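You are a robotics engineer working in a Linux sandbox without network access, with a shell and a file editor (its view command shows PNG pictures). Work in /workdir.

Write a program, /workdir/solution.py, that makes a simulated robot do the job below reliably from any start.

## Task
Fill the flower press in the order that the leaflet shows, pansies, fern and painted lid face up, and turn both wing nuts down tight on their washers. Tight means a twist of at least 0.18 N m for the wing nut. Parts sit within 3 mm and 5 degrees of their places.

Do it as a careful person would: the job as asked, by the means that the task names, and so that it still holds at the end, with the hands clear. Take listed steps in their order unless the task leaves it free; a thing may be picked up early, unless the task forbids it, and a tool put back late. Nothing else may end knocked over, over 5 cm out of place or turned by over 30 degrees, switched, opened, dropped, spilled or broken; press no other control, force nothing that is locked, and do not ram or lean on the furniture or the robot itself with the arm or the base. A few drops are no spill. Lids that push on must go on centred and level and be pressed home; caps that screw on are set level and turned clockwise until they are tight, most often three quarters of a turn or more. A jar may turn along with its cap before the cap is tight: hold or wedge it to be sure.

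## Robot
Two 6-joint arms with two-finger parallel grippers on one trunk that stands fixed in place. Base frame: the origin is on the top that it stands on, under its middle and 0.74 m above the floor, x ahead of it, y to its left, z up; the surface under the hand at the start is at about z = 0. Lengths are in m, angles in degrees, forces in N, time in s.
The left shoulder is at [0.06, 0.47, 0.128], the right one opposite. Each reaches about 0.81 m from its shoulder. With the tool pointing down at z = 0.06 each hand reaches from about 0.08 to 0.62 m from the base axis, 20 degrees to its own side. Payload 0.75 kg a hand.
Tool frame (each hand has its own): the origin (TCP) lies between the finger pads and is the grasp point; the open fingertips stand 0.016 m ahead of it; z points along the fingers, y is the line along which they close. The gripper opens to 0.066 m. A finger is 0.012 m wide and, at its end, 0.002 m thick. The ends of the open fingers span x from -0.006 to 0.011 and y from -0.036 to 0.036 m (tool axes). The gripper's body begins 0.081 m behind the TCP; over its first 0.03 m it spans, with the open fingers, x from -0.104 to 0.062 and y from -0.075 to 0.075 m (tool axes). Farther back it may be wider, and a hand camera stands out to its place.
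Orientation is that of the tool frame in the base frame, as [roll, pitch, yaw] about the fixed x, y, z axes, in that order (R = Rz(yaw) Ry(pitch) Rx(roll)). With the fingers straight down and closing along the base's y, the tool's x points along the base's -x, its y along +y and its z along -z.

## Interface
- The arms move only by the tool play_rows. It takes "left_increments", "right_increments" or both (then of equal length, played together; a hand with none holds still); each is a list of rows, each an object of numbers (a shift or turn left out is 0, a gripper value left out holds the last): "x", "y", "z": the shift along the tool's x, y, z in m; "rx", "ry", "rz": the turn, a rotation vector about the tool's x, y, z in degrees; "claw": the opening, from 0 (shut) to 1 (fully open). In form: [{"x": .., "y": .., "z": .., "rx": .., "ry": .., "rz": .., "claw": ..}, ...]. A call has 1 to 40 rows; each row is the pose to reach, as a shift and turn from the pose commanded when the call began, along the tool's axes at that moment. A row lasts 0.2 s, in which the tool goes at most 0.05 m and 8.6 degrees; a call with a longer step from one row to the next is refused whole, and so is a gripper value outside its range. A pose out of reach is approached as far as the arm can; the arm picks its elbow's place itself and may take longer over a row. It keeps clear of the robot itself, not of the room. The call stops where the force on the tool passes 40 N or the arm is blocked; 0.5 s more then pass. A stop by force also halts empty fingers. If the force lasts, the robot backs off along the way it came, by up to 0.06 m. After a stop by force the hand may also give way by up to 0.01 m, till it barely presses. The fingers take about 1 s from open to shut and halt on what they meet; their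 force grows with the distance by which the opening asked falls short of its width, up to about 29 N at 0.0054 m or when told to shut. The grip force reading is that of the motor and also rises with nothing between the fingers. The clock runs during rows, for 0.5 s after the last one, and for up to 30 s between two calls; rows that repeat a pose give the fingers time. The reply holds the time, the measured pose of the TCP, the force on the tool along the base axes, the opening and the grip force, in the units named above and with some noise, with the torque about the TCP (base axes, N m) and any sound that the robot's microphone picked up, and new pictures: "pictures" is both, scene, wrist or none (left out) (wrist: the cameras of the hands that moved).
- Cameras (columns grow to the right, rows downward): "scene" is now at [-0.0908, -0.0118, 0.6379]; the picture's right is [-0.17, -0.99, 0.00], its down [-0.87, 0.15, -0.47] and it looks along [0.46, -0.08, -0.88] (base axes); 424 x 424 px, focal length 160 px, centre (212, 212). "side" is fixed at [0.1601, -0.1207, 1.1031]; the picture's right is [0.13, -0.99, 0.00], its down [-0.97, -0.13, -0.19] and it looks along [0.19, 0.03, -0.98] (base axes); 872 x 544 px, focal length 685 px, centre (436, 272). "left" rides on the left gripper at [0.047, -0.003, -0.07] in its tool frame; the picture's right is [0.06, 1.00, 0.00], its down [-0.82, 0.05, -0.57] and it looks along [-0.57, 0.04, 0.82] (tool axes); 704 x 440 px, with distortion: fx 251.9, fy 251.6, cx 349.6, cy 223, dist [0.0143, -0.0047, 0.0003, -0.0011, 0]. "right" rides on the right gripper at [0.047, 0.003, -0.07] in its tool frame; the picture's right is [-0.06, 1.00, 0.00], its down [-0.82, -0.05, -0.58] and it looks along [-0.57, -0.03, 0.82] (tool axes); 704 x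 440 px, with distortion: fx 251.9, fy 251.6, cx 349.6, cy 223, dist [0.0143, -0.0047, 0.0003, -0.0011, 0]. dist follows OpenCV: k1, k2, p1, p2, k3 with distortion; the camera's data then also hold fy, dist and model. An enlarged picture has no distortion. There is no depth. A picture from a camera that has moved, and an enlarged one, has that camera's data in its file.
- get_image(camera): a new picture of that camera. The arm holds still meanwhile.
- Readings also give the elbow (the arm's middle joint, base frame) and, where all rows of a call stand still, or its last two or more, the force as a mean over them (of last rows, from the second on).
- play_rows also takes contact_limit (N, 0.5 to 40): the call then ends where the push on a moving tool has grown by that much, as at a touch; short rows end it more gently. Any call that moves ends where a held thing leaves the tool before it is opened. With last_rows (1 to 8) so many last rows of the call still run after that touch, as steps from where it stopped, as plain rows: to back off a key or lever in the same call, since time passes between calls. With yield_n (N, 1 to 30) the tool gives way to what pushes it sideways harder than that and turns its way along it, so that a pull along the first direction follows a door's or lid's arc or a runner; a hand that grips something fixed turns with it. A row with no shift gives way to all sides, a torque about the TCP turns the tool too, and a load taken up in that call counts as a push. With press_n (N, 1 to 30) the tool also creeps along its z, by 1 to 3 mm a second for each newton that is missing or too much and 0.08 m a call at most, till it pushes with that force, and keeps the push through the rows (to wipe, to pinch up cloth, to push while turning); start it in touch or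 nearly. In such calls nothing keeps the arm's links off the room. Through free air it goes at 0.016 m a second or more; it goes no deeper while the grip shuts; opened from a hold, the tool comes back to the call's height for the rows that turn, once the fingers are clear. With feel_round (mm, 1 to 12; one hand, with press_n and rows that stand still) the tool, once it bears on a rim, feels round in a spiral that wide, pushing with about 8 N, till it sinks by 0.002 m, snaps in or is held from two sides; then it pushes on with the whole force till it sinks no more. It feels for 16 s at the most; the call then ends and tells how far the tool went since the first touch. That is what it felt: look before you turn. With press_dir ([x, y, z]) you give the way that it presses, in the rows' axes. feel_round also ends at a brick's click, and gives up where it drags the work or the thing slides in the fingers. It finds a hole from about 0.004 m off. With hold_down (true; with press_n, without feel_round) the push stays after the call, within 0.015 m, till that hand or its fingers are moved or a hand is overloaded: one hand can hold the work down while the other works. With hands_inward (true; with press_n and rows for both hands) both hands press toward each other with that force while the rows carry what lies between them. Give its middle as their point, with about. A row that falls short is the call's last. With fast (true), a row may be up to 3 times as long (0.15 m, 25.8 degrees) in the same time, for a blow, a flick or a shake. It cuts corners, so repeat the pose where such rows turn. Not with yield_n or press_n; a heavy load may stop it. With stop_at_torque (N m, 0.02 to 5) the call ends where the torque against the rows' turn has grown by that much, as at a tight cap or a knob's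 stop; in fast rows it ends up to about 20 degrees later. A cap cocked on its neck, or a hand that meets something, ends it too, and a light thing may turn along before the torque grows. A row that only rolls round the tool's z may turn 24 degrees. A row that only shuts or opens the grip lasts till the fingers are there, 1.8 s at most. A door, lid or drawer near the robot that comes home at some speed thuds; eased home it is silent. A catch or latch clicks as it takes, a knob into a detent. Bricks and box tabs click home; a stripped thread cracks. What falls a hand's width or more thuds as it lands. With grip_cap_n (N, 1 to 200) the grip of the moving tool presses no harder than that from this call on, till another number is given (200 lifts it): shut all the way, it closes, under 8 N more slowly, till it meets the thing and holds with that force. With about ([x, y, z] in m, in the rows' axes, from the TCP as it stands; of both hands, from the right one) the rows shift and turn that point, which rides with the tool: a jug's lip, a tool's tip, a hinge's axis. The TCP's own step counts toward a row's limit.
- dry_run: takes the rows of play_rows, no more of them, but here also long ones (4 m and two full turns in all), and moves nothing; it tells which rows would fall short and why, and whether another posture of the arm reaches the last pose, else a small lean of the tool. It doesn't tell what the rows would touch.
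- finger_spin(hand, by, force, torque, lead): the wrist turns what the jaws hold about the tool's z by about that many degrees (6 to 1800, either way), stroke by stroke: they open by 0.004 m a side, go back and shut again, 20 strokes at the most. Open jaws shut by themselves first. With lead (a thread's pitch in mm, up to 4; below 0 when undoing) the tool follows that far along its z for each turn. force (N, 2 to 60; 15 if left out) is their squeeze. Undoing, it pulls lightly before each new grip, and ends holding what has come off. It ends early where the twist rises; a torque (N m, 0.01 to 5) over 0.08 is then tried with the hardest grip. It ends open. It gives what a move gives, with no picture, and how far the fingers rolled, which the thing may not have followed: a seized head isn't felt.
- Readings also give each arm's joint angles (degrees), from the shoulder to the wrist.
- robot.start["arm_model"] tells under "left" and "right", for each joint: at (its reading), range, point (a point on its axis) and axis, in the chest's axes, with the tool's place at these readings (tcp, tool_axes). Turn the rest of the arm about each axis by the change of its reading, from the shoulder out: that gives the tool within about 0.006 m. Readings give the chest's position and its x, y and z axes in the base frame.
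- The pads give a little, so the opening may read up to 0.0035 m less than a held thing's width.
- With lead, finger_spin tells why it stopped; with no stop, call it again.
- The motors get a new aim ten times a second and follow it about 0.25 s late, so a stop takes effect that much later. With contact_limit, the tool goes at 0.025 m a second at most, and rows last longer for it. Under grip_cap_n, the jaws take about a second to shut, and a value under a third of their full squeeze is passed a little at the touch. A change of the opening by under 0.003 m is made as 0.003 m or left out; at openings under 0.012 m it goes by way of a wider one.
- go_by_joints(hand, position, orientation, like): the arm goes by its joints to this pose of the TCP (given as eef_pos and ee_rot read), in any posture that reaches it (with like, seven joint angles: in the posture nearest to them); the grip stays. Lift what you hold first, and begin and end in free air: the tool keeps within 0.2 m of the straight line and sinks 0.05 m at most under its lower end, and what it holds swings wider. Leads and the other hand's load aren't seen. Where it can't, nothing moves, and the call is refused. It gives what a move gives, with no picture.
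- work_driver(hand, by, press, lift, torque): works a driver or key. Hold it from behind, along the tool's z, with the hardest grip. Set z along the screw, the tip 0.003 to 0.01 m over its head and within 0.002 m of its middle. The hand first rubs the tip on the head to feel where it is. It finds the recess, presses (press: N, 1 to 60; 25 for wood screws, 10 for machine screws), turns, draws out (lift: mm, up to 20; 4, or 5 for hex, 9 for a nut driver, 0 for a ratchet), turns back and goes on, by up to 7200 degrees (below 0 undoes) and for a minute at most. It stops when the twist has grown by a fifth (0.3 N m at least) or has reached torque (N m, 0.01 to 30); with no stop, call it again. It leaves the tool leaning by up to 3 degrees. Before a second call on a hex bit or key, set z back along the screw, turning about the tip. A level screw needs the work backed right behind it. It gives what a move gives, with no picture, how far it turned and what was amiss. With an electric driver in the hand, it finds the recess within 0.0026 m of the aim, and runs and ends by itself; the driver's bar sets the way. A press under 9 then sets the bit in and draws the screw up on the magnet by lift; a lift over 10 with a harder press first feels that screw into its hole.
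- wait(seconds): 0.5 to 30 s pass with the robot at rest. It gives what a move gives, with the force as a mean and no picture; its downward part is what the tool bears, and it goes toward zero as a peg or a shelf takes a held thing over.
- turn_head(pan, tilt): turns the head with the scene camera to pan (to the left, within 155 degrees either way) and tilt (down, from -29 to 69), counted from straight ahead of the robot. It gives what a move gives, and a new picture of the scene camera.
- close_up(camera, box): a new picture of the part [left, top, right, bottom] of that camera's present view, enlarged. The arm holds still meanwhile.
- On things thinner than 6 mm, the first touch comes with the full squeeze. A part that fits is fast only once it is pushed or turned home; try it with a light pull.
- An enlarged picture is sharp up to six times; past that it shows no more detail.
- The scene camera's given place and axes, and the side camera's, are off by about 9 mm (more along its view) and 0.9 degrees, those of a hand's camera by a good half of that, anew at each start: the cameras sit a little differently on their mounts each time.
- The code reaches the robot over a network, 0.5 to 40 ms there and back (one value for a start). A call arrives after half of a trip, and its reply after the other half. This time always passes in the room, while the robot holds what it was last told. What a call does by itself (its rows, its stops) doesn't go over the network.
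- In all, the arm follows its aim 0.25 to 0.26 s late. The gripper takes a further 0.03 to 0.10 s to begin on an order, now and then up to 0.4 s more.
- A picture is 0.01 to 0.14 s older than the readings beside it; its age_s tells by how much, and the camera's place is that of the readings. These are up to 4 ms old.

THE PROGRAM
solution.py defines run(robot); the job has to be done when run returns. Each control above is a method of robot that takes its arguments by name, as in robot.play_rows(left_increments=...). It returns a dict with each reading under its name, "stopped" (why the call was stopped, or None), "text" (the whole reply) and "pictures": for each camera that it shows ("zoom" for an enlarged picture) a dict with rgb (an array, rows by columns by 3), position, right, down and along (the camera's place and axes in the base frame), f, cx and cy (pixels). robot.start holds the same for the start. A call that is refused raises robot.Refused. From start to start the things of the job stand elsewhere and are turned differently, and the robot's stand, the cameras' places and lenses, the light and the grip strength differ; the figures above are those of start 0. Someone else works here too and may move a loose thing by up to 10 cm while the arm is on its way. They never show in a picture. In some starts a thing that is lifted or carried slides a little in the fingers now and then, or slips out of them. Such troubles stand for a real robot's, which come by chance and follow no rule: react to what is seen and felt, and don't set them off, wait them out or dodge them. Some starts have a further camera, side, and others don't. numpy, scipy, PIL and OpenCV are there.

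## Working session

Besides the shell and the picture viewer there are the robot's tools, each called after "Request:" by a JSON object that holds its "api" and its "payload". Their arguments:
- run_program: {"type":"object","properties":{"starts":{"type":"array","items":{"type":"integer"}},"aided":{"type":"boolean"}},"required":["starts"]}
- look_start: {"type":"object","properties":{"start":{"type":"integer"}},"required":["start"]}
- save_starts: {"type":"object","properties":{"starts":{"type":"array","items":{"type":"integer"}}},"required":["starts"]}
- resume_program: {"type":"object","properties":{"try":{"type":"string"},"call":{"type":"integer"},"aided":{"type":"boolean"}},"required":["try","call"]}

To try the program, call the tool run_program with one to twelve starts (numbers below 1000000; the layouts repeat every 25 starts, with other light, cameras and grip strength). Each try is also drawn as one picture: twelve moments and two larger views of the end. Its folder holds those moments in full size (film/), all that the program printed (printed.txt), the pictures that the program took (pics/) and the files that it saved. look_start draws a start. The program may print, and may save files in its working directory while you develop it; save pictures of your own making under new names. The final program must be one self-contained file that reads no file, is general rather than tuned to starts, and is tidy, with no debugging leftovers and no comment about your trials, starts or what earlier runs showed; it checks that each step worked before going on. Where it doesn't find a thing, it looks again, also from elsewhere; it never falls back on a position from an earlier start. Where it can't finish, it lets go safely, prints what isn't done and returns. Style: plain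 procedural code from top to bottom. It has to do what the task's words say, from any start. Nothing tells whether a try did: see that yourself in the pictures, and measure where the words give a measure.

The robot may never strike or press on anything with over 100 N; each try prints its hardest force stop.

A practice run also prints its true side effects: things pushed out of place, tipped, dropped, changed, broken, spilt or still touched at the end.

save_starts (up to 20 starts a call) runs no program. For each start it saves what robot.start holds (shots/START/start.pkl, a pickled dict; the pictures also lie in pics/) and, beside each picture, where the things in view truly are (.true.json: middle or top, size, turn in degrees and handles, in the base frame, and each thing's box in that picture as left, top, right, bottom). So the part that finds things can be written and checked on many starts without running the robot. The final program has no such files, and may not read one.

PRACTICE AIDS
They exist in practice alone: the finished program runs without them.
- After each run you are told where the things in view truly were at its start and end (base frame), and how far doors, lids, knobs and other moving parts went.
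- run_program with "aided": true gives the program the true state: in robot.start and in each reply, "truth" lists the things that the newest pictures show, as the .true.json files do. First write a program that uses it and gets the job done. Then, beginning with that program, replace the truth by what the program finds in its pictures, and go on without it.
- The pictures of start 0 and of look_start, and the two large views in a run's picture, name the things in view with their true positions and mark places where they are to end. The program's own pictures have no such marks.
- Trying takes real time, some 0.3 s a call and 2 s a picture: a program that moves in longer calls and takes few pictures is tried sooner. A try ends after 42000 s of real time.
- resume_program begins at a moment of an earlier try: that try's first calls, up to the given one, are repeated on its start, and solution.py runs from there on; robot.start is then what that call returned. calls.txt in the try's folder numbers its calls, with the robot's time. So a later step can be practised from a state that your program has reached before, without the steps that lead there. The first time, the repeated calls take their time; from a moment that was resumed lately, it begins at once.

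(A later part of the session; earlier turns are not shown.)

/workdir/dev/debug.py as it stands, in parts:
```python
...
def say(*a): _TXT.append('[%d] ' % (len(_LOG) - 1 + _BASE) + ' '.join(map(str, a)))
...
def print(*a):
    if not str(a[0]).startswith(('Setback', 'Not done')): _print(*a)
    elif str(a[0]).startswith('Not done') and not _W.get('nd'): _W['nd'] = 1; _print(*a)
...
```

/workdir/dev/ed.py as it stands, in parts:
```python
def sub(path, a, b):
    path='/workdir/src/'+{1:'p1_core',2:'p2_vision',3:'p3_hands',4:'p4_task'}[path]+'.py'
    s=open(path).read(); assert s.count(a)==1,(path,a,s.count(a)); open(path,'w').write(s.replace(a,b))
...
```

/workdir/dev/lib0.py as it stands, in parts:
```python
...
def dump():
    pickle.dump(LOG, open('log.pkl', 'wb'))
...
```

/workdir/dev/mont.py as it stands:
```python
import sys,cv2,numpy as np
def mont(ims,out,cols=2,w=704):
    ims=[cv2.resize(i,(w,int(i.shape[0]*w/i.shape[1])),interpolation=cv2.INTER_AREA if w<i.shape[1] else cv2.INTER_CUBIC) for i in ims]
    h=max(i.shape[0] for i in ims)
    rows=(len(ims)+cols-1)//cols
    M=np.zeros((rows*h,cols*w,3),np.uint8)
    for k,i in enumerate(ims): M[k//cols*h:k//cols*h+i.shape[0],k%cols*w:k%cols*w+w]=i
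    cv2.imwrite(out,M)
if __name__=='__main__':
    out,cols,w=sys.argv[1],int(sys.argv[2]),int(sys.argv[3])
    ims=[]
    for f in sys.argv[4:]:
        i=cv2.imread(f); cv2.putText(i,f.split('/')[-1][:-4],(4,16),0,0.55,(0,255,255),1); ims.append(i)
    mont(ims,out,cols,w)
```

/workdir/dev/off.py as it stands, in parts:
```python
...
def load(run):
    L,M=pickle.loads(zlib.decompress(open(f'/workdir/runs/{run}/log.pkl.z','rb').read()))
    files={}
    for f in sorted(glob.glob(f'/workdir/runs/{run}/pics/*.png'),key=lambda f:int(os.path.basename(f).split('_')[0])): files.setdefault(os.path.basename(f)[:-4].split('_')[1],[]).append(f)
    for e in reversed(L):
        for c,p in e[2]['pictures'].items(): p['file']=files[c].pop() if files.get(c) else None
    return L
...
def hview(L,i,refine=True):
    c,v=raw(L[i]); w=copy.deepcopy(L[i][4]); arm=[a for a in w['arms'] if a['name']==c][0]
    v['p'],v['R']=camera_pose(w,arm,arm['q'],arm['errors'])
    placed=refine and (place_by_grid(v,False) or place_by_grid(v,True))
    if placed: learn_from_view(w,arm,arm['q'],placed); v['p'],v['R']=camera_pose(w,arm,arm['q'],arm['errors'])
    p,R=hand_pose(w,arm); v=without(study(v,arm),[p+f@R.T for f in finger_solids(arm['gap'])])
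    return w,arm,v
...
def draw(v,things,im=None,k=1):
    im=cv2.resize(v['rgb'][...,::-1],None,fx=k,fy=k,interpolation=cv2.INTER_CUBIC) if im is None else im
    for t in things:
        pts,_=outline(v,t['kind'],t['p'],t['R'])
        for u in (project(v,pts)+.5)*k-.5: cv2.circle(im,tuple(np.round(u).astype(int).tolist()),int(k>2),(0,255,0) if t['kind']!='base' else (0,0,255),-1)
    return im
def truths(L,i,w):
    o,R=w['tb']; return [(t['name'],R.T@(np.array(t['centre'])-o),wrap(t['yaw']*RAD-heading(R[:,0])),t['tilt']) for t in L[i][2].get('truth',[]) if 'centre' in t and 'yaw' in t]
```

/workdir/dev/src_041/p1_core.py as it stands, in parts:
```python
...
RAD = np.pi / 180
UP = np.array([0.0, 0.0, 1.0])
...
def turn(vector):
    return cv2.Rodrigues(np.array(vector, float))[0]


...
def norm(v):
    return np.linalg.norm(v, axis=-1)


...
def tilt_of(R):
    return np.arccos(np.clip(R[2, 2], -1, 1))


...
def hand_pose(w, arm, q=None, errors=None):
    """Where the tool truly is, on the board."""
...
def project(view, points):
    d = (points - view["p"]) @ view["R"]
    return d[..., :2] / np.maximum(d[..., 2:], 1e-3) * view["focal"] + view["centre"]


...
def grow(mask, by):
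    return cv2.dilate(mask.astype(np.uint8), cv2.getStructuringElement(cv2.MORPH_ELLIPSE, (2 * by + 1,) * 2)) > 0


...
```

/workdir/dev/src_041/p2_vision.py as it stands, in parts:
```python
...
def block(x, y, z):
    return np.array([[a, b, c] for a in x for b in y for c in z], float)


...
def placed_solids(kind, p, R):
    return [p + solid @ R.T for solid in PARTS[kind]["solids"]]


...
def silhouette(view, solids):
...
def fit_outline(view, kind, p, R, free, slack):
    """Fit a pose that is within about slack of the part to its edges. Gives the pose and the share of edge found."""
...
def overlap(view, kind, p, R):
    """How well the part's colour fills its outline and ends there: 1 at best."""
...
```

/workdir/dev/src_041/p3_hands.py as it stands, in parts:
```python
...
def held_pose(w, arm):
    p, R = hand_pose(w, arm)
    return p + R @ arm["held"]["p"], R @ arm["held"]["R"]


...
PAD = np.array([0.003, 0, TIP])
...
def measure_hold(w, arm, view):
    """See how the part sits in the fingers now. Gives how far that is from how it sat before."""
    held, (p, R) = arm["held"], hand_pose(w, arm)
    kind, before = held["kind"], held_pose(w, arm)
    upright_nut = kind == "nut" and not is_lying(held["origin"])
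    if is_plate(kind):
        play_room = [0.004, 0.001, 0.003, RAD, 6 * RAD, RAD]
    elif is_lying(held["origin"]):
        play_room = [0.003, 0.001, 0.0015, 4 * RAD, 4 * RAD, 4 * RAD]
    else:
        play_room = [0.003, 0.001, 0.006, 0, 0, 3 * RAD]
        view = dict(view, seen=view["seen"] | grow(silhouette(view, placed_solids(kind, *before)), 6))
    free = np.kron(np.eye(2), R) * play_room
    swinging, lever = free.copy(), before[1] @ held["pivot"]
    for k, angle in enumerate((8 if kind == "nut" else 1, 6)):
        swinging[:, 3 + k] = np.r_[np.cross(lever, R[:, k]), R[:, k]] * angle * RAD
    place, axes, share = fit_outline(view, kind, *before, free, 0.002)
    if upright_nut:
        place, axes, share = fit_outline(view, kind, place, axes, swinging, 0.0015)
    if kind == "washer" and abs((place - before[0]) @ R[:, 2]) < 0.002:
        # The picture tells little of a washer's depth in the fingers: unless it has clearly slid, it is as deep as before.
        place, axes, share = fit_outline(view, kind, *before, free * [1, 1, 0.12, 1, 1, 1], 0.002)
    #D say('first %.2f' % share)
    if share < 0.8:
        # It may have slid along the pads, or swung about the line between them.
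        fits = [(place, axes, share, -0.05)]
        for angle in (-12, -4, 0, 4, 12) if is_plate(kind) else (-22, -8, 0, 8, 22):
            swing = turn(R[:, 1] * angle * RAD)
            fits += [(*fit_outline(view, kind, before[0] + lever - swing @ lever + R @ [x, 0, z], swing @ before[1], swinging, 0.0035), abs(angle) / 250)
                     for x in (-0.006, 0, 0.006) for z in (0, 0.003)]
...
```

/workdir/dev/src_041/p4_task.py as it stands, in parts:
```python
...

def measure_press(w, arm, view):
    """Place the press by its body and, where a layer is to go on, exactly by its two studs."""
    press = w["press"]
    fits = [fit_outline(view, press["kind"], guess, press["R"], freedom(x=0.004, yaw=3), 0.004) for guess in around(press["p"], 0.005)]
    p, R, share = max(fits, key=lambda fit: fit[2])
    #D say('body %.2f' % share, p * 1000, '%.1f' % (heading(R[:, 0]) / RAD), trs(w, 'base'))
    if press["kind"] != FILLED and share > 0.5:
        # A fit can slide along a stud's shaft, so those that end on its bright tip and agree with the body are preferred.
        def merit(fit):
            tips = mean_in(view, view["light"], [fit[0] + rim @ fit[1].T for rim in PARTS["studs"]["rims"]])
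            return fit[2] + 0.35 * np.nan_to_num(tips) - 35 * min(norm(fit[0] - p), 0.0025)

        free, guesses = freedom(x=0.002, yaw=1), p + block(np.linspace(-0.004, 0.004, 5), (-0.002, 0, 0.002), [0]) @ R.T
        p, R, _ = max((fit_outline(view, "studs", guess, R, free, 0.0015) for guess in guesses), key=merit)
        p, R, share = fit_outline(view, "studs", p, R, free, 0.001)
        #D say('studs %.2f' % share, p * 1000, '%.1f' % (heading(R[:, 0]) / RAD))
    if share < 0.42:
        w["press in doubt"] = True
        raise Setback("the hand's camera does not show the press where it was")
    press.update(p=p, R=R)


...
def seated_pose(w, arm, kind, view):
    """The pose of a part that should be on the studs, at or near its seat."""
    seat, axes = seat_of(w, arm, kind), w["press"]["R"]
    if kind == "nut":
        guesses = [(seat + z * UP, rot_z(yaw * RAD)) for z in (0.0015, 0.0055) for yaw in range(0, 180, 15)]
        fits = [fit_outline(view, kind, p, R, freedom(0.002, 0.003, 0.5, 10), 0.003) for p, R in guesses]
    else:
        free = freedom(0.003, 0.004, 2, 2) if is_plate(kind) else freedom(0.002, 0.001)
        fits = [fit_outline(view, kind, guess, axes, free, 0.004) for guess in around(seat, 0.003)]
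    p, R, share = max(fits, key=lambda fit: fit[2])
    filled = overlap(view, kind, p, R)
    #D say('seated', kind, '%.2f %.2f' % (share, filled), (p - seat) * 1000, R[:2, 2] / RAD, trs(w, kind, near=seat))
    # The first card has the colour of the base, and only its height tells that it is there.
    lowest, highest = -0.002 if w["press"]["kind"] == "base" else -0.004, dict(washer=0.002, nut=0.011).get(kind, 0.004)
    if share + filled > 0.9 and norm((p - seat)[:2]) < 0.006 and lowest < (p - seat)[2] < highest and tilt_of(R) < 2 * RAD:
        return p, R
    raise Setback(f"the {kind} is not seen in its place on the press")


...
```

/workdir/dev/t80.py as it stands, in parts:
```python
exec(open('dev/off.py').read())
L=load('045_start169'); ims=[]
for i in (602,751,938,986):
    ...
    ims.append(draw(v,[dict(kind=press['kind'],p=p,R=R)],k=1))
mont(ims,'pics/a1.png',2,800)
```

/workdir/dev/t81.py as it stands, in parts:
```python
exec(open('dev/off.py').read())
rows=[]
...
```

```bash
cd /workdir && cat > dev/t82.py <<'E'
import pickle,numpy as np
np.set_printoptions(precision=2,suppress=True,linewidth=200)
rows=pickle.load(open('dev/t81.pkl','rb'))
for a,b in ((0,0),(0.5,0),(1,0),(2,0),(1,5),(1,10),(0,10),(2,10)):
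    err=[]
    for run,k,t,p0,fits in rows:
        f=max(fits,key=lambda f:f[1]+a*f[2]-b*np.linalg.norm(f[0]-p0))
        err.append(np.linalg.norm(f[0]-t)*1000)
    err=np.array(err); print(a,b,np.percentile(err,[50,90,97,100]),[(rows[i][0][-3:],rows[i][1]) for i in np.flatnonzero(err>3)])
# margins: right minus best wrong
for a in (0,1,2):
    m=[]
    for run,k,t,p0,fits in rows:
        good=[f[1]+a*f[2] for f in fits if np.linalg.norm(f[0]-t)<0.003]; bad=[f[1]+a*f[2] for f in fits if np.linalg.norm(f[0]-t)>0.004]
        if good and bad: m.append(max(good)-max(bad))
    print(a,len(m),np.sort(m)[:12])
print(np.sort([max(f[2] for f in r[4]) for r in rows])[:10])
E
python3 dev/t82.py
```

```text
0 0 [1.09 1.59 1.8  6.94] [('169', 602), ('169', 751), ('169', 938)]
0.5 0 [1.08 1.59 1.74 2.23] []
1 0 [1.08 1.59 1.75 2.23] []
2 0 [1.08 1.59 1.75 2.23] []
1 5 [1.08 1.59 1.75 2.23] []
1 10 [1.08 1.59 1.75 2.23] []
0 10 [1.08 1.59 1.75 2.23] []
2 10 [1.08 1.59 1.75 2.23] []
0 167 [-0.02 -0.   -0.    0.05  0.05  0.07  0.07  0.07  0.08  0.08  0.08  0.08]
1 167 [0.19 0.2  0.2  0.21 0.23 0.24 0.25 0.25 0.26 0.26 0.26 0.27]
2 167 [0.21 0.21 0.22 0.28 0.3  0.31 0.32 0.33 0.33 0.33 0.34 0.34]
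[0.71 0.72 0.72 0.73 0.74 0.74 0.74 0.74 0.75 0.75]
```

```bash
cd /workdir && cat > dev/t83.py <<'E'
exec(open('dev/off.py').read())
L=load('045_start169'); ims=[]
for i in (582,627,705,714,776,786,839,918,965):
    k=i
    while not L[k][2]['pictures']: k-=1
    w,arm,v=hview(L,k)
    held=arm['held']; p,R=hand_pose(w,arm)
    T=sorted([t for t in truths(L,k,w) if 'washer' in t[0]],key=lambda t:norm(t[1]-p))[0]
    true_in_tool=R.T@(T[1]-0.0015*UP-p)
    before=held['p'].copy()
    try: measure_hold(w,arm,v)
    except Setback as s: print(s)
    print(i,'before',before*1000,'after',held['p']*1000,'true',true_in_tool*1000,'gap',arm['gap']*1000,'tilt',T[3])
    pp,RR=held_pose(w,arm)
    im=draw(dict(v,seen=v['seen']|True),[dict(kind='washer',p=pp,R=RR)],k=4)
    c=(project(v,pp)*4).astype(int)
    im=im[c[1]-200:c[1]+200,c[0]-260:c[0]+260].copy(); cv2.putText(im,str(i),(4,18),0,0.6,(0,255,255),2); ims.append(im)
mont(ims,'pics/a1.png',3,520)
E
python3 dev/t83.py
```

```text
582 before [ 3.2  0.  14.4] after [ 2.3 -0.  15. ] true [ 2.3  0.2 14.2] gap 23.0 tilt 1
627 before [ 3.1 -0.  16.2] after [ 1.6  0.  18.3] true [ 2.8  0.2 16.2] gap 22.1 tilt 0
705 before [ 2.6 -0.  16.6] after [ 1.2 -0.1 18.6] true [ 2.1  0.2 17.1] gap 21.4 tilt 1
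714 before [ 1.2 -0.1 18.6] after [-0.4 -0.2 21.2] true [ 2.1  0.4 16.5] gap 21.4 tilt 1
776 before [ 3.3 -0.  16.4] after [-0.1  0.  21.7] true [ 3.  -0.4 16.5] gap 21.4 tilt 1
786 before [-0.1  0.  21.7] after [-0.9  0.  24.6] true [ 2.9 -0.1 17.8] gap 21.4 tilt 0
839 before [ 1.8  0.  19.3] after [ 0.  -0.  22.2] true [ 2.9 -0.3 17.4] gap 21.4 tilt 0
918 before [ 2.8  0.  16.6] after [-0.3  0.1 21.3] true [ 2.5  0.1 16.9] gap 21.4 tilt 1
965 before [ 2.6 -0.  16.7] after [ 1.8  0.  17.4] true [ 1.8  0.  16.4] gap 22.700000000000003 tilt 180
```

View /workdir/pics/a1.png

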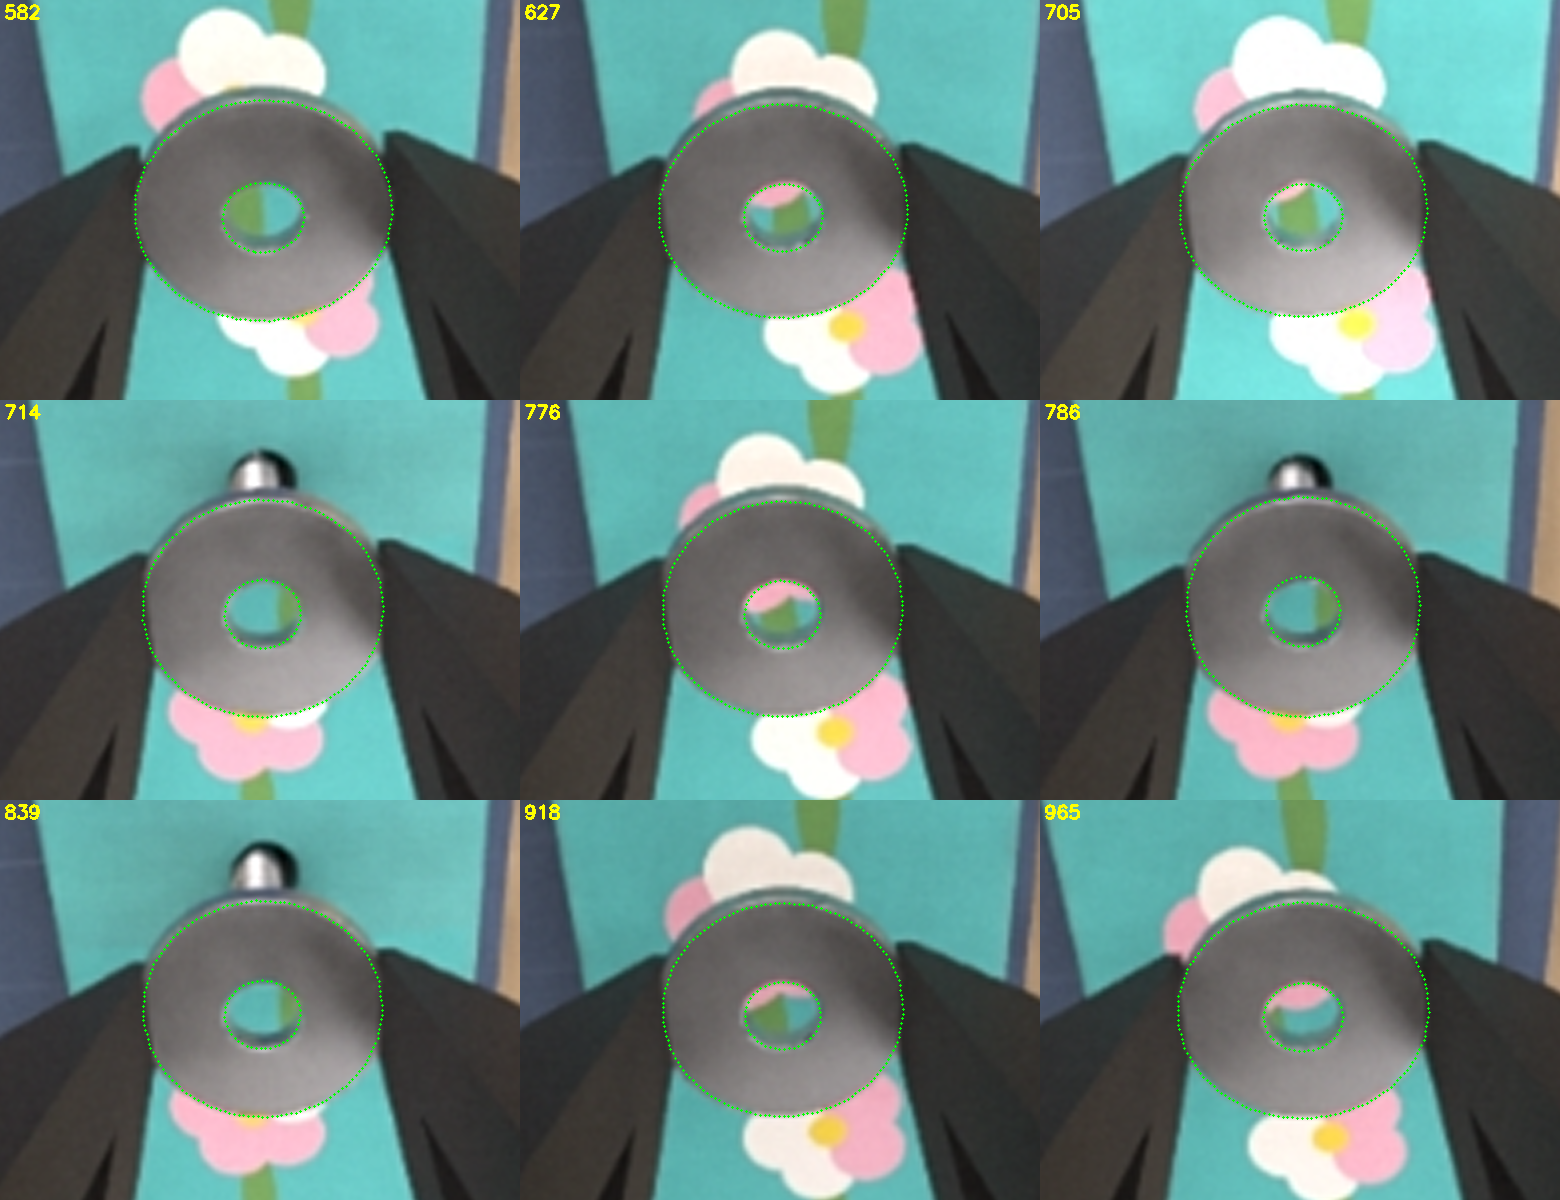

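```bash
cd /workdir && ls runs | sed 's/_.*//' | uniq -c | tail -14 && cat > dev/t84.py <<'E'
"""collect washer hold views"""
exec(open('dev/off.py').read())
out=[]
for run in sorted(os.path.basename(d) for pat in ('045','040','039') for d in glob.glob(f'runs/{pat}_*')):
    try: L=load(run)
    except Exception as e: print(run,e); continue
    for k,e in enumerate(L):
        if e[0]=='get_image' and e[4] and 'measure_bare_stud' not in e[3]:
            c=list(e[2]['pictures'])[0]
            a=[a for a in e[4]['arms'] if a['name']==c]
            if a and a[0]['held'] and a[0]['held']['kind']=='washer' and 'tb' in e[4]:
                w,arm,v=hview(L,k)
                p,R=hand_pose(w,arm)
                T=sorted([t for t in truths(L,k,w) if 'washer' in t[0]],key=lambda t:norm(t[1]-p))
                if not T or norm(T[0][1]-p)>0.03: continue
                c=project(v,p+R@PAD).astype(int); x0,y0=c[0]-90,c[1]-80
                crop=lambda im: im[y0:y0+160,x0:x0+180].copy()
                small=dict(rgb=crop(v['rgb']),smooth=crop(v['smooth']),seen=crop(v['seen']),colours=dict(steel=crop(v['colours']['steel'])),focal=v['focal'],centre=v['centre']-[x0,y0],p=v['p'],R=v['R'])
                out.append(dict(run=run,k=k,w=dict(board=w['board']),arm=arm,view=small,true=T[0],stack=e[3]))
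    print(run,len(out),flush=True)
pickle.dump(out,open('dev/t84.pkl','wb'))
E
timeout 570 python3 dev/t84.py
```

```text
      6 028
      2 029
      1 030
      6 031
      1 032
      1 033
      1 034
      6 035
      1 036
      1 037
      1 038
      1 039
     12 040
     12 045
039_start15 14
040_start20 20
040_start21 26
040_start22 32
040_start23 32
040_start24 38
040_start25 44
040_start26 44
040_start28 50
040_start31 56
040_start34 65
040_start40 71
040_start41 77
045_start101 89
045_start107 95
045_start110 101
045_start114 107
045_start129 113
045_start160 119
045_start169 159
045_start170 165
045_start173 171
045_start174 177
045_start177 186
045_start178 192
```

```bash
cd /workdir && cat > dev/t85.py <<'E'
exec(open('dev/off.py').read())
D=pickle.load(open('dev/t84.pkl','rb'))
def variant(margin,zfree,keep):
    def mh(w,arm,view):
        held,(p,R)=arm['held'],hand_pose(w,arm)
        kind,before=held['kind'],held_pose(w,arm)
        view=dict(view,seen=view['seen']|grow(silhouette(view,placed_solids(kind,*before)),6))
        if margin is not None:
            pads=[p+block((-0.012,0.018),side*(arm['gap']/2+np.array([-margin,0.004])),[held['p'][2]-0.003])@R.T for side in (1,-1)]
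            view=dict(view,seen=view['seen']&~silhouette(view,pads))
        free=np.kron(np.eye(2),R)*[0.003,0.001,zfree,0,0,3*RAD]
        swinging,lever=free.copy(),before[1]@held['pivot']
        for k,angle in enumerate((1,6)): swinging[:,3+k]=np.r_[np.cross(lever,R[:,k]),R[:,k]]*angle*RAD
        place,axes,share=fit_outline(view,kind,*before,free,0.002)
        if abs((place-before[0])@R[:,2])<keep: place,axes,share=fit_outline(view,kind,*before,free*[1,1,0.00072/zfree,1,1,1],0.002)
        s0=share
        if share<0.8:
            fits=[(place,axes,share,-0.05)]
            for angle in (-22,-8,0,8,22):
                swing=turn(R[:,1]*angle*RAD)
                fits+=[(*fit_outline(view,kind,before[0]+lever-swing@lever+R@[x,0,z],swing@before[1],swinging,0.0035),abs(angle)/250) for x in (-0.006,0,0.006) for z in (0,0.003)]
            place,axes,share,_=max(fits,key=lambda fit:fit[2]-fit[3])
        held.update(p=R.T@(place-p),R=R.T@axes)
        return s0,share
    return mh
def bench(mh,show=False):
    last=None; E=[]
    for d in D:
        arm=copy.deepcopy(d['arm']); key=(d['run'],tuple(arm['held']['origin']['p']))
        if last and last[0]==key: arm['held']=last[1]
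        s0,s=mh(d['w'],arm,d['view']); last=(key,arm['held'])
        pp,RR=held_pose(d['w'],arm); e=(pp+0.0015*UP-d['true'][1])*1000; p,R=hand_pose(d['w'],arm)
        t=min(d['true'][3],180-d['true'][3])
        E.append(np.r_[R.T@e,tilt_of(RR)/RAD-t,s0])
        if show and (norm(e[:2])>1.3 or abs(e[2])>2 or abs(E[-1][3])>4): print(d['run'],d['k'],R.T@e,'tilt %.0f true %d'%(tilt_of(RR)/RAD,t),'%.2f %.2f'%(s0,s),'gap %.1f'%(arm['gap']*1000))
    E=np.array(E); np.set_printoptions(precision=2)
    is169=np.array(['169' in d['run'] for d in D])
    print('  others mean',E[~is169].mean(0),'sd',E[~is169].std(0),'| 169 mean',E[is169].mean(0),'sd',E[is169].std(0),'n bad',(norm(E[:,:2])>1.3).sum()); np.set_printoptions(precision=1)
if __name__=='__main__':
    for a in ((None,0.006,0.002),(0.0005,0.006,0.002),(0.001,0.006,0.002),(0.0015,0.006,0.002),(0.001,0.006,0.003),(0.001,0.003,0.002)):
        print(a); bench(variant(*a))
E
timeout 570 python3 dev/t85.py
```

```text
(None, 0.006, 0.002)
  others mean [-0.29  0.01  0.77  0.73  0.86] sd [0.77 0.39 0.98 2.45 0.07] | 169 mean [-1.81  0.05  3.01  4.05  0.82] sd [1.13 0.3  1.79 3.06 0.06] n bad 37
(0.0005, 0.006, 0.002)
  others mean [ 0.2  -0.   -0.04  0.15  0.85] sd [0.82 0.39 1.15 1.84 0.08] | 169 mean [ 0.25  0.05 -0.13 -0.76  0.86] sd [0.9  0.3  1.54 1.96 0.04] n bad 29
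(0.001, 0.006, 0.002)
  others mean [0.1  0.   0.09 0.29 0.85] sd [0.96 0.39 1.52 2.02 0.07] | 169 mean [ 0.24  0.05 -0.13 -0.77  0.86] sd [0.93 0.3  1.57 1.98 0.04] n bad 35
(0.0015, 0.006, 0.002)
  others mean [-0.02 -0.01  0.26  0.19  0.85] sd [1.22 0.4  1.75 1.88 0.07] | 169 mean [-0.11  0.03  0.41 -0.16  0.86] sd [1.5  0.3  2.42 3.42 0.05] n bad 53
(0.001, 0.006, 0.003)
  others mean [-0.06  0.01  0.37  0.48  0.84] sd [0.96 0.39 1.44 2.3  0.08] | 169 mean [-0.01  0.03  0.32 -0.32  0.85] sd [1.36 0.3  2.12 3.35 0.04] n bad 33
(0.001, 0.003, 0.002)
  others mean [-0.06 -0.01  0.35  0.49  0.85] sd [1.05 0.39 1.54 2.17 0.08] | 169 mean [ 0.06  0.03  0.14 -0.88  0.85] sd [0.84 0.3  1.5  2.38 0.05] n bad 34
```

```bash
cd /workdir && cat > dev/t86.py <<'E'
src=open('dev/t85.py').read().split("if __name__")[0]; exec(src)
for a in ((-0.0003,0.006,0.002),(0,0.006,0.002),(0.00025,0.006,0.002),(0,0.006,0.003),(0.00025,0.003,0.002),(0.00025,0.004,0.003)):
    print(a); bench(variant(*a))
bench(variant(0.00025,0.006,0.002),True)
E
timeout 570 python3 dev/t86.py
```

```text
(-0.0003, 0.006, 0.002)
  others mean [-0.02  0.01  0.32  0.31  0.85] sd [0.69 0.39 1.   2.2  0.07] | 169 mean [ 0.54  0.08 -0.55 -0.7   0.84] sd [0.91 0.31 1.49 2.66 0.04] n bad 20
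(0, 0.006, 0.002)
  others mean [0.08 0.01 0.16 0.04 0.85] sd [0.71 0.39 0.97 1.64 0.07] | 169 mean [ 0.61  0.07 -0.66 -0.98  0.85] sd [0.98 0.3  1.64 2.92 0.04] n bad 26
(0.00025, 0.006, 0.002)
  others mean [0.17 0.01 0.02 0.14 0.85] sd [0.79 0.38 1.06 1.88 0.07] | 169 mean [ 0.33  0.06 -0.25 -0.78  0.86] sd [0.85 0.3  1.36 1.93 0.04] n bad 27
(0, 0.006, 0.003)
  others mean [-0.05  0.01  0.36  0.28  0.84] sd [0.62 0.39 0.78 1.9  0.08] | 169 mean [ 0.56  0.06 -0.56 -0.46  0.84] sd [0.76 0.3  1.27 2.5  0.04] n bad 17
(0.00025, 0.003, 0.002)
  others mean [0.   0.01 0.29 0.11 0.85] sd [0.71 0.38 0.91 1.99 0.08] | 169 mean [ 0.43  0.06 -0.4  -0.44  0.86] sd [0.83 0.3  1.33 1.82 0.04] n bad 19
(0.00025, 0.004, 0.003)
  others mean [-0.02  0.01  0.34  0.29  0.85] sd [0.62 0.38 0.76 1.93 0.08] | 169 mean [ 0.44  0.06 -0.38 -0.99  0.85] sd [0.5  0.3  0.92 2.58 0.05] n bad 10
039_start15 135 [ 2.  -0.7 -2.6] tilt 1 true 1 0.83 0.83 gap 21.4
039_start15 370 [ 1.2  0.5 -2.4] tilt 5 true 3 0.87 0.87 gap 21.4
039_start15 374 [ 1.2  0.2 -2.4] tilt 3 true 4 0.86 0.86 gap 21.4
039_start15 383 [ 1.4  0.3 -2.8] tilt 3 true 4 0.86 0.86 gap 21.4
039_start15 389 [ 0.8 -0.1 -2.2] tilt 5 true 2 0.93 0.93 gap 21.4
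040_start20 514 [ 1.5 -0.  -2.5] tilt 1 true 1 0.73 0.73 gap 23.0
040_start20 568 [-0.2  0.   1.3] tilt 5 true 1 0.79 0.79 gap 23.0
040_start22 475 [ 2.2  0.6 -1.8] tilt 0 true 1 0.73 0.73 gap 23.0
040_start22 484 [ 1.3  0.6 -1.8] tilt 0 true 0 0.89 0.89 gap 23.0
040_start22 494 [ 1.6  0.2 -0.6] tilt 1 true 1 0.92 0.92 gap 23.0
040_start22 524 [-1.5  0.3  1.6] tilt 1 true 0 0.75 0.87 gap 23.0
040_start24 470 [ 2.2  0.5 -2.8] tilt 0 true 1 0.78 0.78 gap 23.0
040_start28 521 [-1.4 -0.8  0.6] tilt 0 true 0 0.87 0.87 gap 23.0
040_start31 997 [ 0.3 -0.4  0.7] tilt 9 true 1 0.70 0.82 gap 23.0
040_start31 1006 [ 2.5  0.7 -2. ] tilt 3 true 1 0.68 0.88 gap 23.0
040_start31 1011 [ 2.4 -0.1 -1.6] tilt 6 true 3 0.94 0.94 gap 23.0
040_start40 575 [-1.4  0.2  1.4] tilt 2 true 1 0.79 0.88 gap 23.1
040_start40 584 [-1.6 -0.   1.9] tilt 2 true 1 0.86 0.86 gap 23.1
045_start101 561 [-1.7 -0.   2.3] tilt 1 true 6 0.85 0.85 gap 23.2
045_start101 565 [-1.2 -0.1  3.3] tilt 1 true 6 0.86 0.86 gap 23.2
045_start101 574 [-1.8 -0.2  3.3] tilt 1 true 6 0.82 0.82 gap 23.2
045_start101 583 [-1.3 -0.6  1.8] tilt 5 true 2 0.95 0.95 gap 23.2
045_start101 599 [-1.4  0.2  1.7] tilt 4 true 2 0.71 0.71 gap 23.2
045_start110 454 [ 2.   0.4 -2. ] tilt 1 true 1 0.78 0.78 gap 23.1
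045_start110 463 [ 0.8 -0.2 -2.2] tilt 1 true 1 0.82 0.82 gap 23.1
045_start114 507 [ 1.8 -0.3 -2.5] tilt 0 true 1 0.82 0.82 gap 23.0
045_start169 538 [ 1.7 -0.5 -2.1] tilt 0 true 1 0.78 0.78 gap 23.0
045_start169 547 [ 0.8  0.1 -2. ] tilt 0 true 1 0.89 0.89 gap 23.0
045_start169 627 [-1.1 -0.2  2. ] tilt 0 true 0 0.87 0.87 gap 22.1
045_start169 658 [ 2.1  0.4 -3. ] tilt 2 true 4 0.89 0.89 gap 21.8
045_start169 662 [ 2.2  0.1 -2.9] tilt 0 true 5 0.83 0.83 gap 21.8
045_start169 671 [ 2.  -0.5 -3.3] tilt 0 true 6 0.85 0.85 gap 21.8
045_start169 776 [-1.2  0.4  2.1] tilt 0 true 1 0.88 0.88 gap 21.4
045_start169 830 [-1.3  0.5  1.8] tilt 0 true 0 0.90 0.90 gap 21.4
045_start169 881 [ 0.3  0.6 -1.4] tilt 11 true 17 0.86 0.86 gap 21.4
045_start169 884 [ 0.3 -0.2 -1.7] tilt 11 true 17 0.85 0.85 gap 21.4
045_start173 490 [ 1.9 -0.6 -1.5] tilt 0 true 1 0.86 0.86 gap 23.2
045_start173 499 [ 1.4 -0.1 -0.8] tilt 0 true 1 0.88 0.88 gap 23.2
045_start177 532 [-0.3 -0.1  1.6] tilt 6 true 1 0.67 0.81 gap 23.0
045_start177 541 [0.1 0.1 0.9] tilt 6 true 1 0.76 0.76 gap 23.0
045_start177 550 [ 0.7  0.4 -1. ] tilt 5 true 10 0.94 0.94 gap 23.0
045_start177 554 [ 1.1 -0.2 -0.7] tilt 6 true 11 0.86 0.86 gap 23.0
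045_start177 563 [ 0.7 -0.1 -1. ] tilt 6 true 10 0.84 0.84 gap 23.0
045_start178 499 [ 0.2 -0.5  1.2] tilt 5 true 0 0.75 0.84 gap 23.0
045_start178 508 [-0.3 -0.3  0.5] tilt 5 true 0 0.77 0.77 gap 23.0
  others mean [0.17 0.01 0.02 0.14 0.85] sd [0.79 0.38 1.06 1.88 0.07] | 169 mean [ 0.33  0.06 -0.25 -0.78  0.86] sd [0.85 0.3  1.36 1.93 0.04] n bad 27
```

```bash
cd /workdir && cat > dev/t86.py <<'E'
src=open('dev/t85.py').read().split("if __name__")[0]; exec(src)
for a in ((0.0002,0.003,0.003),(0,0.004,0.003),(0.00025,0.003,0.0025),(0.00025,0.004,0.004),(0.0005,0.004,0.003),(0.0005,0.003,0.003)):
    print(a); bench(variant(*a))
bench(variant(0.00025,0.004,0.003),True)
E
timeout 570 python3 dev/t86.py
```

```text
(0.0002, 0.003, 0.003)
  others mean [-0.13  0.01  0.5   0.46  0.84] sd [0.7  0.39 0.81 1.96 0.09] | 169 mean [ 0.35  0.05 -0.24 -0.72  0.85] sd [0.49 0.3  0.81 1.96 0.05] n bad 17
(0, 0.004, 0.003)
  others mean [-0.07  0.01  0.4   0.36  0.84] sd [0.61 0.38 0.77 2.05 0.08] | 169 mean [ 0.34  0.06 -0.25 -0.84  0.84] sd [0.58 0.3  1.   2.36 0.05] n bad 12
(0.00025, 0.003, 0.0025)
  others mean [-0.04  0.01  0.37  0.17  0.84] sd [0.67 0.38 0.84 2.02 0.08] | 169 mean [ 0.43  0.06 -0.36 -0.68  0.85] sd [0.58 0.3  0.94 1.88 0.05] n bad 15
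(0.00025, 0.004, 0.004)
  others mean [-0.07  0.    0.41  0.35  0.84] sd [0.65 0.38 0.79 1.98 0.09] | 169 mean [ 0.44  0.06 -0.38 -0.99  0.85] sd [0.5  0.3  0.92 2.58 0.05] n bad 13
(0.0005, 0.004, 0.003)
  others mean [-0.07 -0.    0.4   0.33  0.84] sd [0.83 0.39 1.11 2.27 0.08] | 169 mean [ 0.66  0.06 -0.73  0.21  0.84] sd [1.01 0.3  1.7  2.41 0.06] n bad 33
(0.0005, 0.003, 0.003)
  others mean [-0.08 -0.01  0.41  0.46  0.84] sd [0.86 0.39 1.1  2.19 0.08] | 169 mean [ 0.31  0.05 -0.19 -0.89  0.85] sd [0.69 0.3  1.28 2.5  0.05] n bad 27
039_start15 135 [ 1.5 -0.6 -1.6] tilt 2 true 1 0.70 0.80 gap 21.4
040_start20 559 [0.1 0.5 1. ] tilt 5 true 1 0.72 0.81 gap 23.0
040_start20 568 [-0.3  0.   1.5] tilt 6 true 1 0.80 0.80 gap 23.0
040_start22 475 [ 1.5  0.6 -0.3] tilt 0 true 1 0.74 0.74 gap 23.0
040_start22 494 [ 1.3  0.2 -0. ] tilt 1 true 1 0.93 0.93 gap 23.0
040_start22 524 [-1.4  0.3  1.4] tilt 1 true 0 0.75 0.87 gap 23.0
040_start22 533 [-1.4 -0.7  1.2] tilt 1 true 0 0.84 0.84 gap 23.0
040_start28 479 [ 1.  -0.2  0.6] tilt 5 true 1 0.68 0.86 gap 23.0
040_start28 488 [-0.1  0.4  0.6] tilt 5 true 1 0.88 0.88 gap 23.0
040_start28 521 [-1.4 -0.8  0.6] tilt 0 true 0 0.87 0.87 gap 23.0
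040_start31 997 [ 0.3 -0.5  0.7] tilt 9 true 1 0.60 0.81 gap 23.0
045_start101 561 [-0.8 -0.   0.7] tilt 1 true 6 0.84 0.84 gap 23.2
045_start101 565 [-0.4 -0.   2. ] tilt 1 true 6 0.81 0.81 gap 23.2
045_start101 574 [-1.9 -0.3  3.5] tilt 2 true 6 0.69 0.87 gap 23.2
045_start107 484 [-0.2  0.4  0.8] tilt 7 true 1 0.69 0.79 gap 23.0
045_start107 493 [-1.8  0.8  0.9] tilt 6 true 0 0.81 0.81 gap 23.0
045_start114 507 [ 1.6 -0.3 -2.2] tilt 0 true 1 0.85 0.85 gap 23.0
045_start169 662 [ 0.9  0.1 -0.8] tilt 0 true 5 0.83 0.83 gap 21.8
045_start169 671 [ 0.6 -0.5 -1.3] tilt 0 true 6 0.82 0.82 gap 21.8
045_start169 860 [ 2.2  0.3 -3.4] tilt 1 true 2 0.80 0.88 gap 21.4
045_start169 868 [ 0.9  0.4 -0.9] tilt 6 true 11 0.67 0.96 gap 21.4
045_start169 872 [ 0.7  0.  -1.6] tilt 8 true 13 0.96 0.96 gap 21.4
045_start169 881 [ 1.   0.6 -2.4] tilt 8 true 17 0.85 0.85 gap 21.4
045_start169 884 [ 1.  -0.2 -2.8] tilt 8 true 17 0.85 0.85 gap 21.4
045_start173 503 [-0.7  0.2  2. ] tilt 3 true 1 0.92 0.92 gap 23.2
045_start177 532 [-0.4 -0.1  1.8] tilt 6 true 1 0.67 0.82 gap 23.0
045_start177 541 [-0.   0.1  1. ] tilt 6 true 1 0.76 0.76 gap 23.0
045_start178 499 [ 0.5 -0.5  0.7] tilt 4 true 0 0.75 0.84 gap 23.0
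045_start178 508 [-0.  -0.2 -0. ] tilt 4 true 0 0.78 0.78 gap 23.0
  others mean [-0.02  0.01  0.34  0.29  0.85] sd [0.62 0.38 0.76 1.93 0.08] | 169 mean [ 0.44  0.06 -0.38 -0.99  0.85] sd [0.5  0.3  0.92 2.58 0.05] n bad 10
```

```bash
cd /workdir && diff -rq src dev/src_041; cat dev/ed.py
```

```text
def sub(path, a, b):
    path='/workdir/src/'+{1:'p1_core',2:'p2_vision',3:'p3_hands',4:'p4_task'}[path]+'.py'
    s=open(path).read(); assert s.count(a)==1,(path,a,s.count(a)); open(path,'w').write(s.replace(a,b))
def between(n,a,b,new):
    path='/workdir/src/'+{1:'p1_core',2:'p2_vision',3:'p3_hands',4:'p4_task'}[n]+'.py'
    s=open(path).read(); assert s.count(a)==1,(a,s.count(a)); i=s.index(a); j=s.index(b,i); open(path,'w').write(s[:i]+new+s[j:])
```

```bash
cd /workdir && cat > dev/e46.py <<'E'
import sys; sys.path.insert(0,'dev')
from ed import *
sub(3,'''        play_room = [0.003, 0.001, 0.006, 0, 0, 3 * RAD]
        view = dict(view, seen=view["seen"] | grow(silhouette(view, placed_solids(kind, *before)), 6))
''','''        play_room = [0.003, 0.001, 0.006 if upright_nut else 0.004, 0, 0, 3 * RAD]
        view = dict(view, seen=view["seen"] | grow(silhouette(view, placed_solids(kind, *before)), 6))
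    if kind == "washer":
        # The pads give, and so they hide the washer's sides.
        pads = [block((-0.012, 0.018), side * (arm["gap"] / 2 + np.array([-0.00025, 0.004])), [held["p"][2] - 0.003]) for side in (1, -1)]
        view["seen"] &= ~silhouette(view, [p + pad @ R.T for pad in pads])
''')
sub(3,'''abs((place - before[0]) @ R[:, 2]) < 0.002:''','''abs((place - before[0]) @ R[:, 2]) < 0.003:''')
sub(3,'''free * [1, 1, 0.12, 1, 1, 1]''','''free * [1, 1, 0.18, 1, 1, 1]''')
sub(4,'''    p, R, share = max(fits, key=lambda fit: fit[2])
    #D say('body''','''    p, R, share = max(fits, key=lambda fit: fit[2] + overlap(view, press["kind"], *fit[:2]))
    #D say('body''')
sub(4,'''norm((p - seat)[:2]) < 0.006 and lowest''','''norm((p - seat)[:2]) < 0.008 and lowest''')
sub(4,'def measure_press(w, arm, view):','def measure_press(w, view):')
s=open('src/p4_task.py').read()
s=s.replace('measure_press(w, arm, ','measure_press(w, ')
open('src/p4_task.py','w').write(s)
E
python3 dev/e46.py && grep -n "measure_press" src/*.py dev/t70.py && cat > dev/t87.py <<'E'
src=open('dev/t85.py').read().split("if __name__")[0]; exec(src)
def mh(w,arm,view):
    try: measure_hold(w,arm,view)
    except Setback as s: print(s)
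    return 0,0
bench(mh)
E
python3 dev/t87.py; cat dev/t70.py
```

```text
src/p4_task.py:113:def measure_press(w, view):
src/p4_task.py:171:    measure_press(w, view)
src/p4_task.py:235:        measure_press(w, view)
src/p4_task.py:275:    measure_press(w, view_press(w, arm, "washer"))
src/p4_task.py:291:    measure_press(w, view)
dev/t70.py:6:    w=dict(press=dict(press)); measure_press(w,None,view); E.append((w['press']['p']-T[1])[:2]*1000)
  others mean [-0.02  0.01  0.34  0.29  0.  ] sd [0.62 0.38 0.76 1.93 0.  ] | 169 mean [ 0.44  0.06 -0.38 -0.99  0.  ] sd [0.5  0.3  0.92 2.58 0.  ] n bad 10
exec(open('dev/off.py').read())
D=pickle.load(open('dev/studs.pkl','rb')); E=[]
for run,i,press,T,name,v,mat in D:
    rgb=cv2.imdecode(v['rgb'],1); seen=np.unpackbits(v['seen'])[:rgb.shape[0]*rgb.shape[1]].reshape(rgb.shape[:2])>0
    view=study(dict(v,rgb=rgb),dict(mat=mat) if mat else {}); view['seen']=seen
    w=dict(press=dict(press)); measure_press(w,None,view); E.append((w['press']['p']-T[1])[:2]*1000)
E=np.array(E); print(E.std(0).round(2).tolist(),np.sort(norm(E))[-5:])
```

```bash
cd /workdir && for r in runs/045_*; do echo "== $r"; grep -E "SETBACK|twisted|STOPPED|SOUND" $r/dbg.txt | grep -v "roll', 'run_down\|twist_after" | cut -c1-190; done | sed 's/ [lr] p\[.*//' | head -120
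```

```text
== runs/045_start101
[58] SETBACK the nut is no longer between the fingers
[737] twisted [0.0, 0.07, 0.02, 0.26, 0.23, 0.31, 0.31]
[920] twisted [0.0, 0.1, 0.02, 0.01, 0.16, 0.08, 0.15, 0.21, 0.22, 0.17, 0.32, 0.24, 0.26, 0.28, 0.33, 0.34]
[956] twisted [0.0, 0.06, 0.03, 0.31, 0.39]
== runs/045_start107
[719] twisted [0.0, 0.09, 0.03, 0.15, 0.13, 0.23, 0.25, 0.25, 0.29, 0.26, 0.25, 0.3, 0.36]
[879] twisted [0.0, 0.06, 0.03, 0.22, 0.21, 0.16, 0.24, 0.17, 0.28, 0.24, 0.31, 0.29, 0.36, 0.43]
[917] twisted [0.0, 0.12, 0.11, 0.36, 0.39]
== runs/045_start110
[531] SETBACK the hand's camera does not show the nut where it was seen before
[766] twisted [0.0, 0.04, 0.01, 0.21, 0.31, 0.41]
[927] twisted [0.0, 0.03, 0.01, 0.2, 0.16, 0.18, 0.2, 0.24, 0.28, 0.3, 0.34]
[966] twisted [0.0, 0.02, -0.08, 0.13, 0.31, 0.41]
== runs/045_start114
[708] twisted [0.0, 0.04, 0.1, 0.14, 0.2, 0.15, 0.23, 0.23, 0.29, 0.26, 0.25, 0.32, 0.31]
[856] twisted [0.0, 0.09, 0.07, 0.24, 0.25, 0.32, 0.33]
[894] twisted [0.0, 0.09, 0.09, 0.28, 0.4, 0.41]
== runs/045_start129
[155] STOPPED ['play', 'drive', 'step_joints', 'rise', 'lift_clear'] stopped in row 7 (left hand): the held thing left the tool; the commanded pose is now the 
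[155] SETBACK the left arm was stopped: stopped in row 7 (left hand): the held thing left the tool; the commanded pose is now the measured one
[167] SETBACK the card is not seen in its place on the press
[737] twisted [0.0, 0.02, -0.01, 0.25, 0.33, 0.31]
[899] twisted [0.0, 0.02, -0.01, 0.22, 0.22, 0.15, 0.17, 0.3, 0.23, 0.33, 0.35]
[949] twisted [0.0, 0.05, -0.02, 0.24, 0.31, 0.33]
== runs/045_start160
[698] twisted [0.0, -0.01, -0.02, 0.16, 0.14, 0.22, 0.23, 0.16, 0.25, 0.3, 0.29, 0.32, 0.32]
[714] SETBACK the hand's camera does not show the nut where it was seen before
[856] twisted [0.0, -0.03, 0.11, 0.23, 0.2, 0.28, 0.3, 0.34]
[899] twisted [0.0, 0.05, -0.03, 0.27, 0.24, 0.27, 0.34, 0.33]
== runs/045_start169
[88] STOPPED ['play', 'drive', 'step_joints', 'rise', 'shift_part'] stopped in row 4 (right hand): the held thing left the tool; the commanded pose is now the
[88] SETBACK the right arm was stopped: stopped in row 4 (right hand): the held thing left the tool; the commanded pose is now the measured one
[236] STOPPED ['play', 'drive', 'step_joints', 'move', 'travel'] stopped in row 7 (right hand): the held thing left the tool; the commanded pose is now the
[236] SETBACK the right arm was stopped: stopped in row 7 (right hand): the held thing left the tool; the commanded pose is now the measured one
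[248] SETBACK the pansies is not seen in its place on the press
[602] SETBACK the washer is not seen in its place on the press
[671] SETBACK the washer sits askew between the fingers
[751] SETBACK the washer is not seen in its place on the press
[790] SETBACK the washer sits askew between the fingers
[794] STOPPED ['play', 'drive', 'step_joints', 'move', 'travel'] stopped in row 12 (right hand): the held thing left the tool; the commanded pose is now th
[804] SETBACK the washer is not seen in its place on the press
[884] SETBACK the washer sits askew between the fingers
[938] SETBACK the washer is not seen in its place on the press
[1183] twisted [0.0, 0.09, 0.08, 0.3, 0.31, 0.34]
[1330] twisted [0.0, 0.1, 0.05, 0.17, 0.24, 0.26, 0.3, 0.32, 0.35]
[1367] twisted [0.0, 0.04, 0.05, 0.25, 0.37, 0.37]
== runs/045_start170
[707] twisted [0.0, -0.02, 0.06, 0.2, 0.2, 0.21, 0.27, 0.21, 0.26, 0.3, 0.3, 0.31, 0.45]
[892] twisted [0.0, 0.17, 0.16, 0.21, 0.09, 0.17, 0.19, 0.22, 0.21, 0.23, 0.26, 0.34, 0.25, 0.37, 0.37]
[929] twisted [0.0, -0.01, 0.01, 0.32, 0.52]
== runs/045_start173
[338] STOPPED ['play', 'drive', 'step_joints', 'rise', 'lift_clear'] stopped in row 7 (left hand): the held thing left the tool; the commanded pose is now the 
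[338] SETBACK the left arm was stopped: stopped in row 7 (left hand): the held thing left the tool; the commanded pose is now the measured one
[350] SETBACK the felt is not seen in its place on the press
[757] twisted [0.0, 0.07, 0.06, 0.31, 0.29, 0.3, 0.26, 0.24, 0.23, 0.24, 0.23, 0.25, 0.39, 0.4]
[901] twisted [0.0, 0.02, 0.03, 0.17, 0.23, 0.27, 0.25, 0.24, 0.28, 0.38, 0.35]
[939] twisted [0.0, -0.07, 0.04, 0.25, 0.72, 0.48]
== runs/045_start174
[54] SETBACK the hand's camera does not show the nut where it was seen before
[709] twisted [0.0, 0.02, 0.04, 0.16, 0.16, 0.2, 0.21, 0.25, 0.24, 0.29, 0.31, 0.32]
[860] twisted [0.0, 0.04, 0.12, 0.18, 0.16, 0.21, 0.22, 0.28, 0.3, 0.34, 0.34]
[896] twisted [0.0, 0.09, 0.06, 0.31, 0.38]
== runs/045_start177
[733] twisted [0.0, 0.02, 0.07, 0.05, 0.08, 0.05, 0.09, 0.11, 0.08, 0.11, 0.08, 0.06, 0.1, 0.15, 0.13, 0.04, 0.06, 0.07, 0.11, 0.13, 0.12, 0.15, 0.19, 0.23, 0.2, 0.23, 0.31, 0.31]
[920] twisted [0.0, 0.16, 0.08, 0.11, -0.03, 0.1, 0.12, 0.25, 0.16, 0.25, 0.21, 0.33, 0.22, 0.28, 0.32, 0.33]
[967] twisted [0.0, 0.03, -0.0, 0.21, 0.24, 0.29, 0.3, 0.29, 0.27, 0.3, 0.33, 0.29, 0.35, 0.28]
== runs/045_start178
[699] twisted [0.0, 0.02, 0.03, 0.09, 0.11, 0.08, 0.06, 0.01, 0.1, 0.13, 0.12, 0.22, 0.2, 0.19, 0.21, 0.27, 0.15, 0.32, 0.33]
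[850] twisted [0.0, 0.08, 0.09, 0.28, 0.26, 0.27, 0.35, 0.35]
[923] twisted [0.0, -0.02, 0.03, 0.24, 0.41, 0.55]
```

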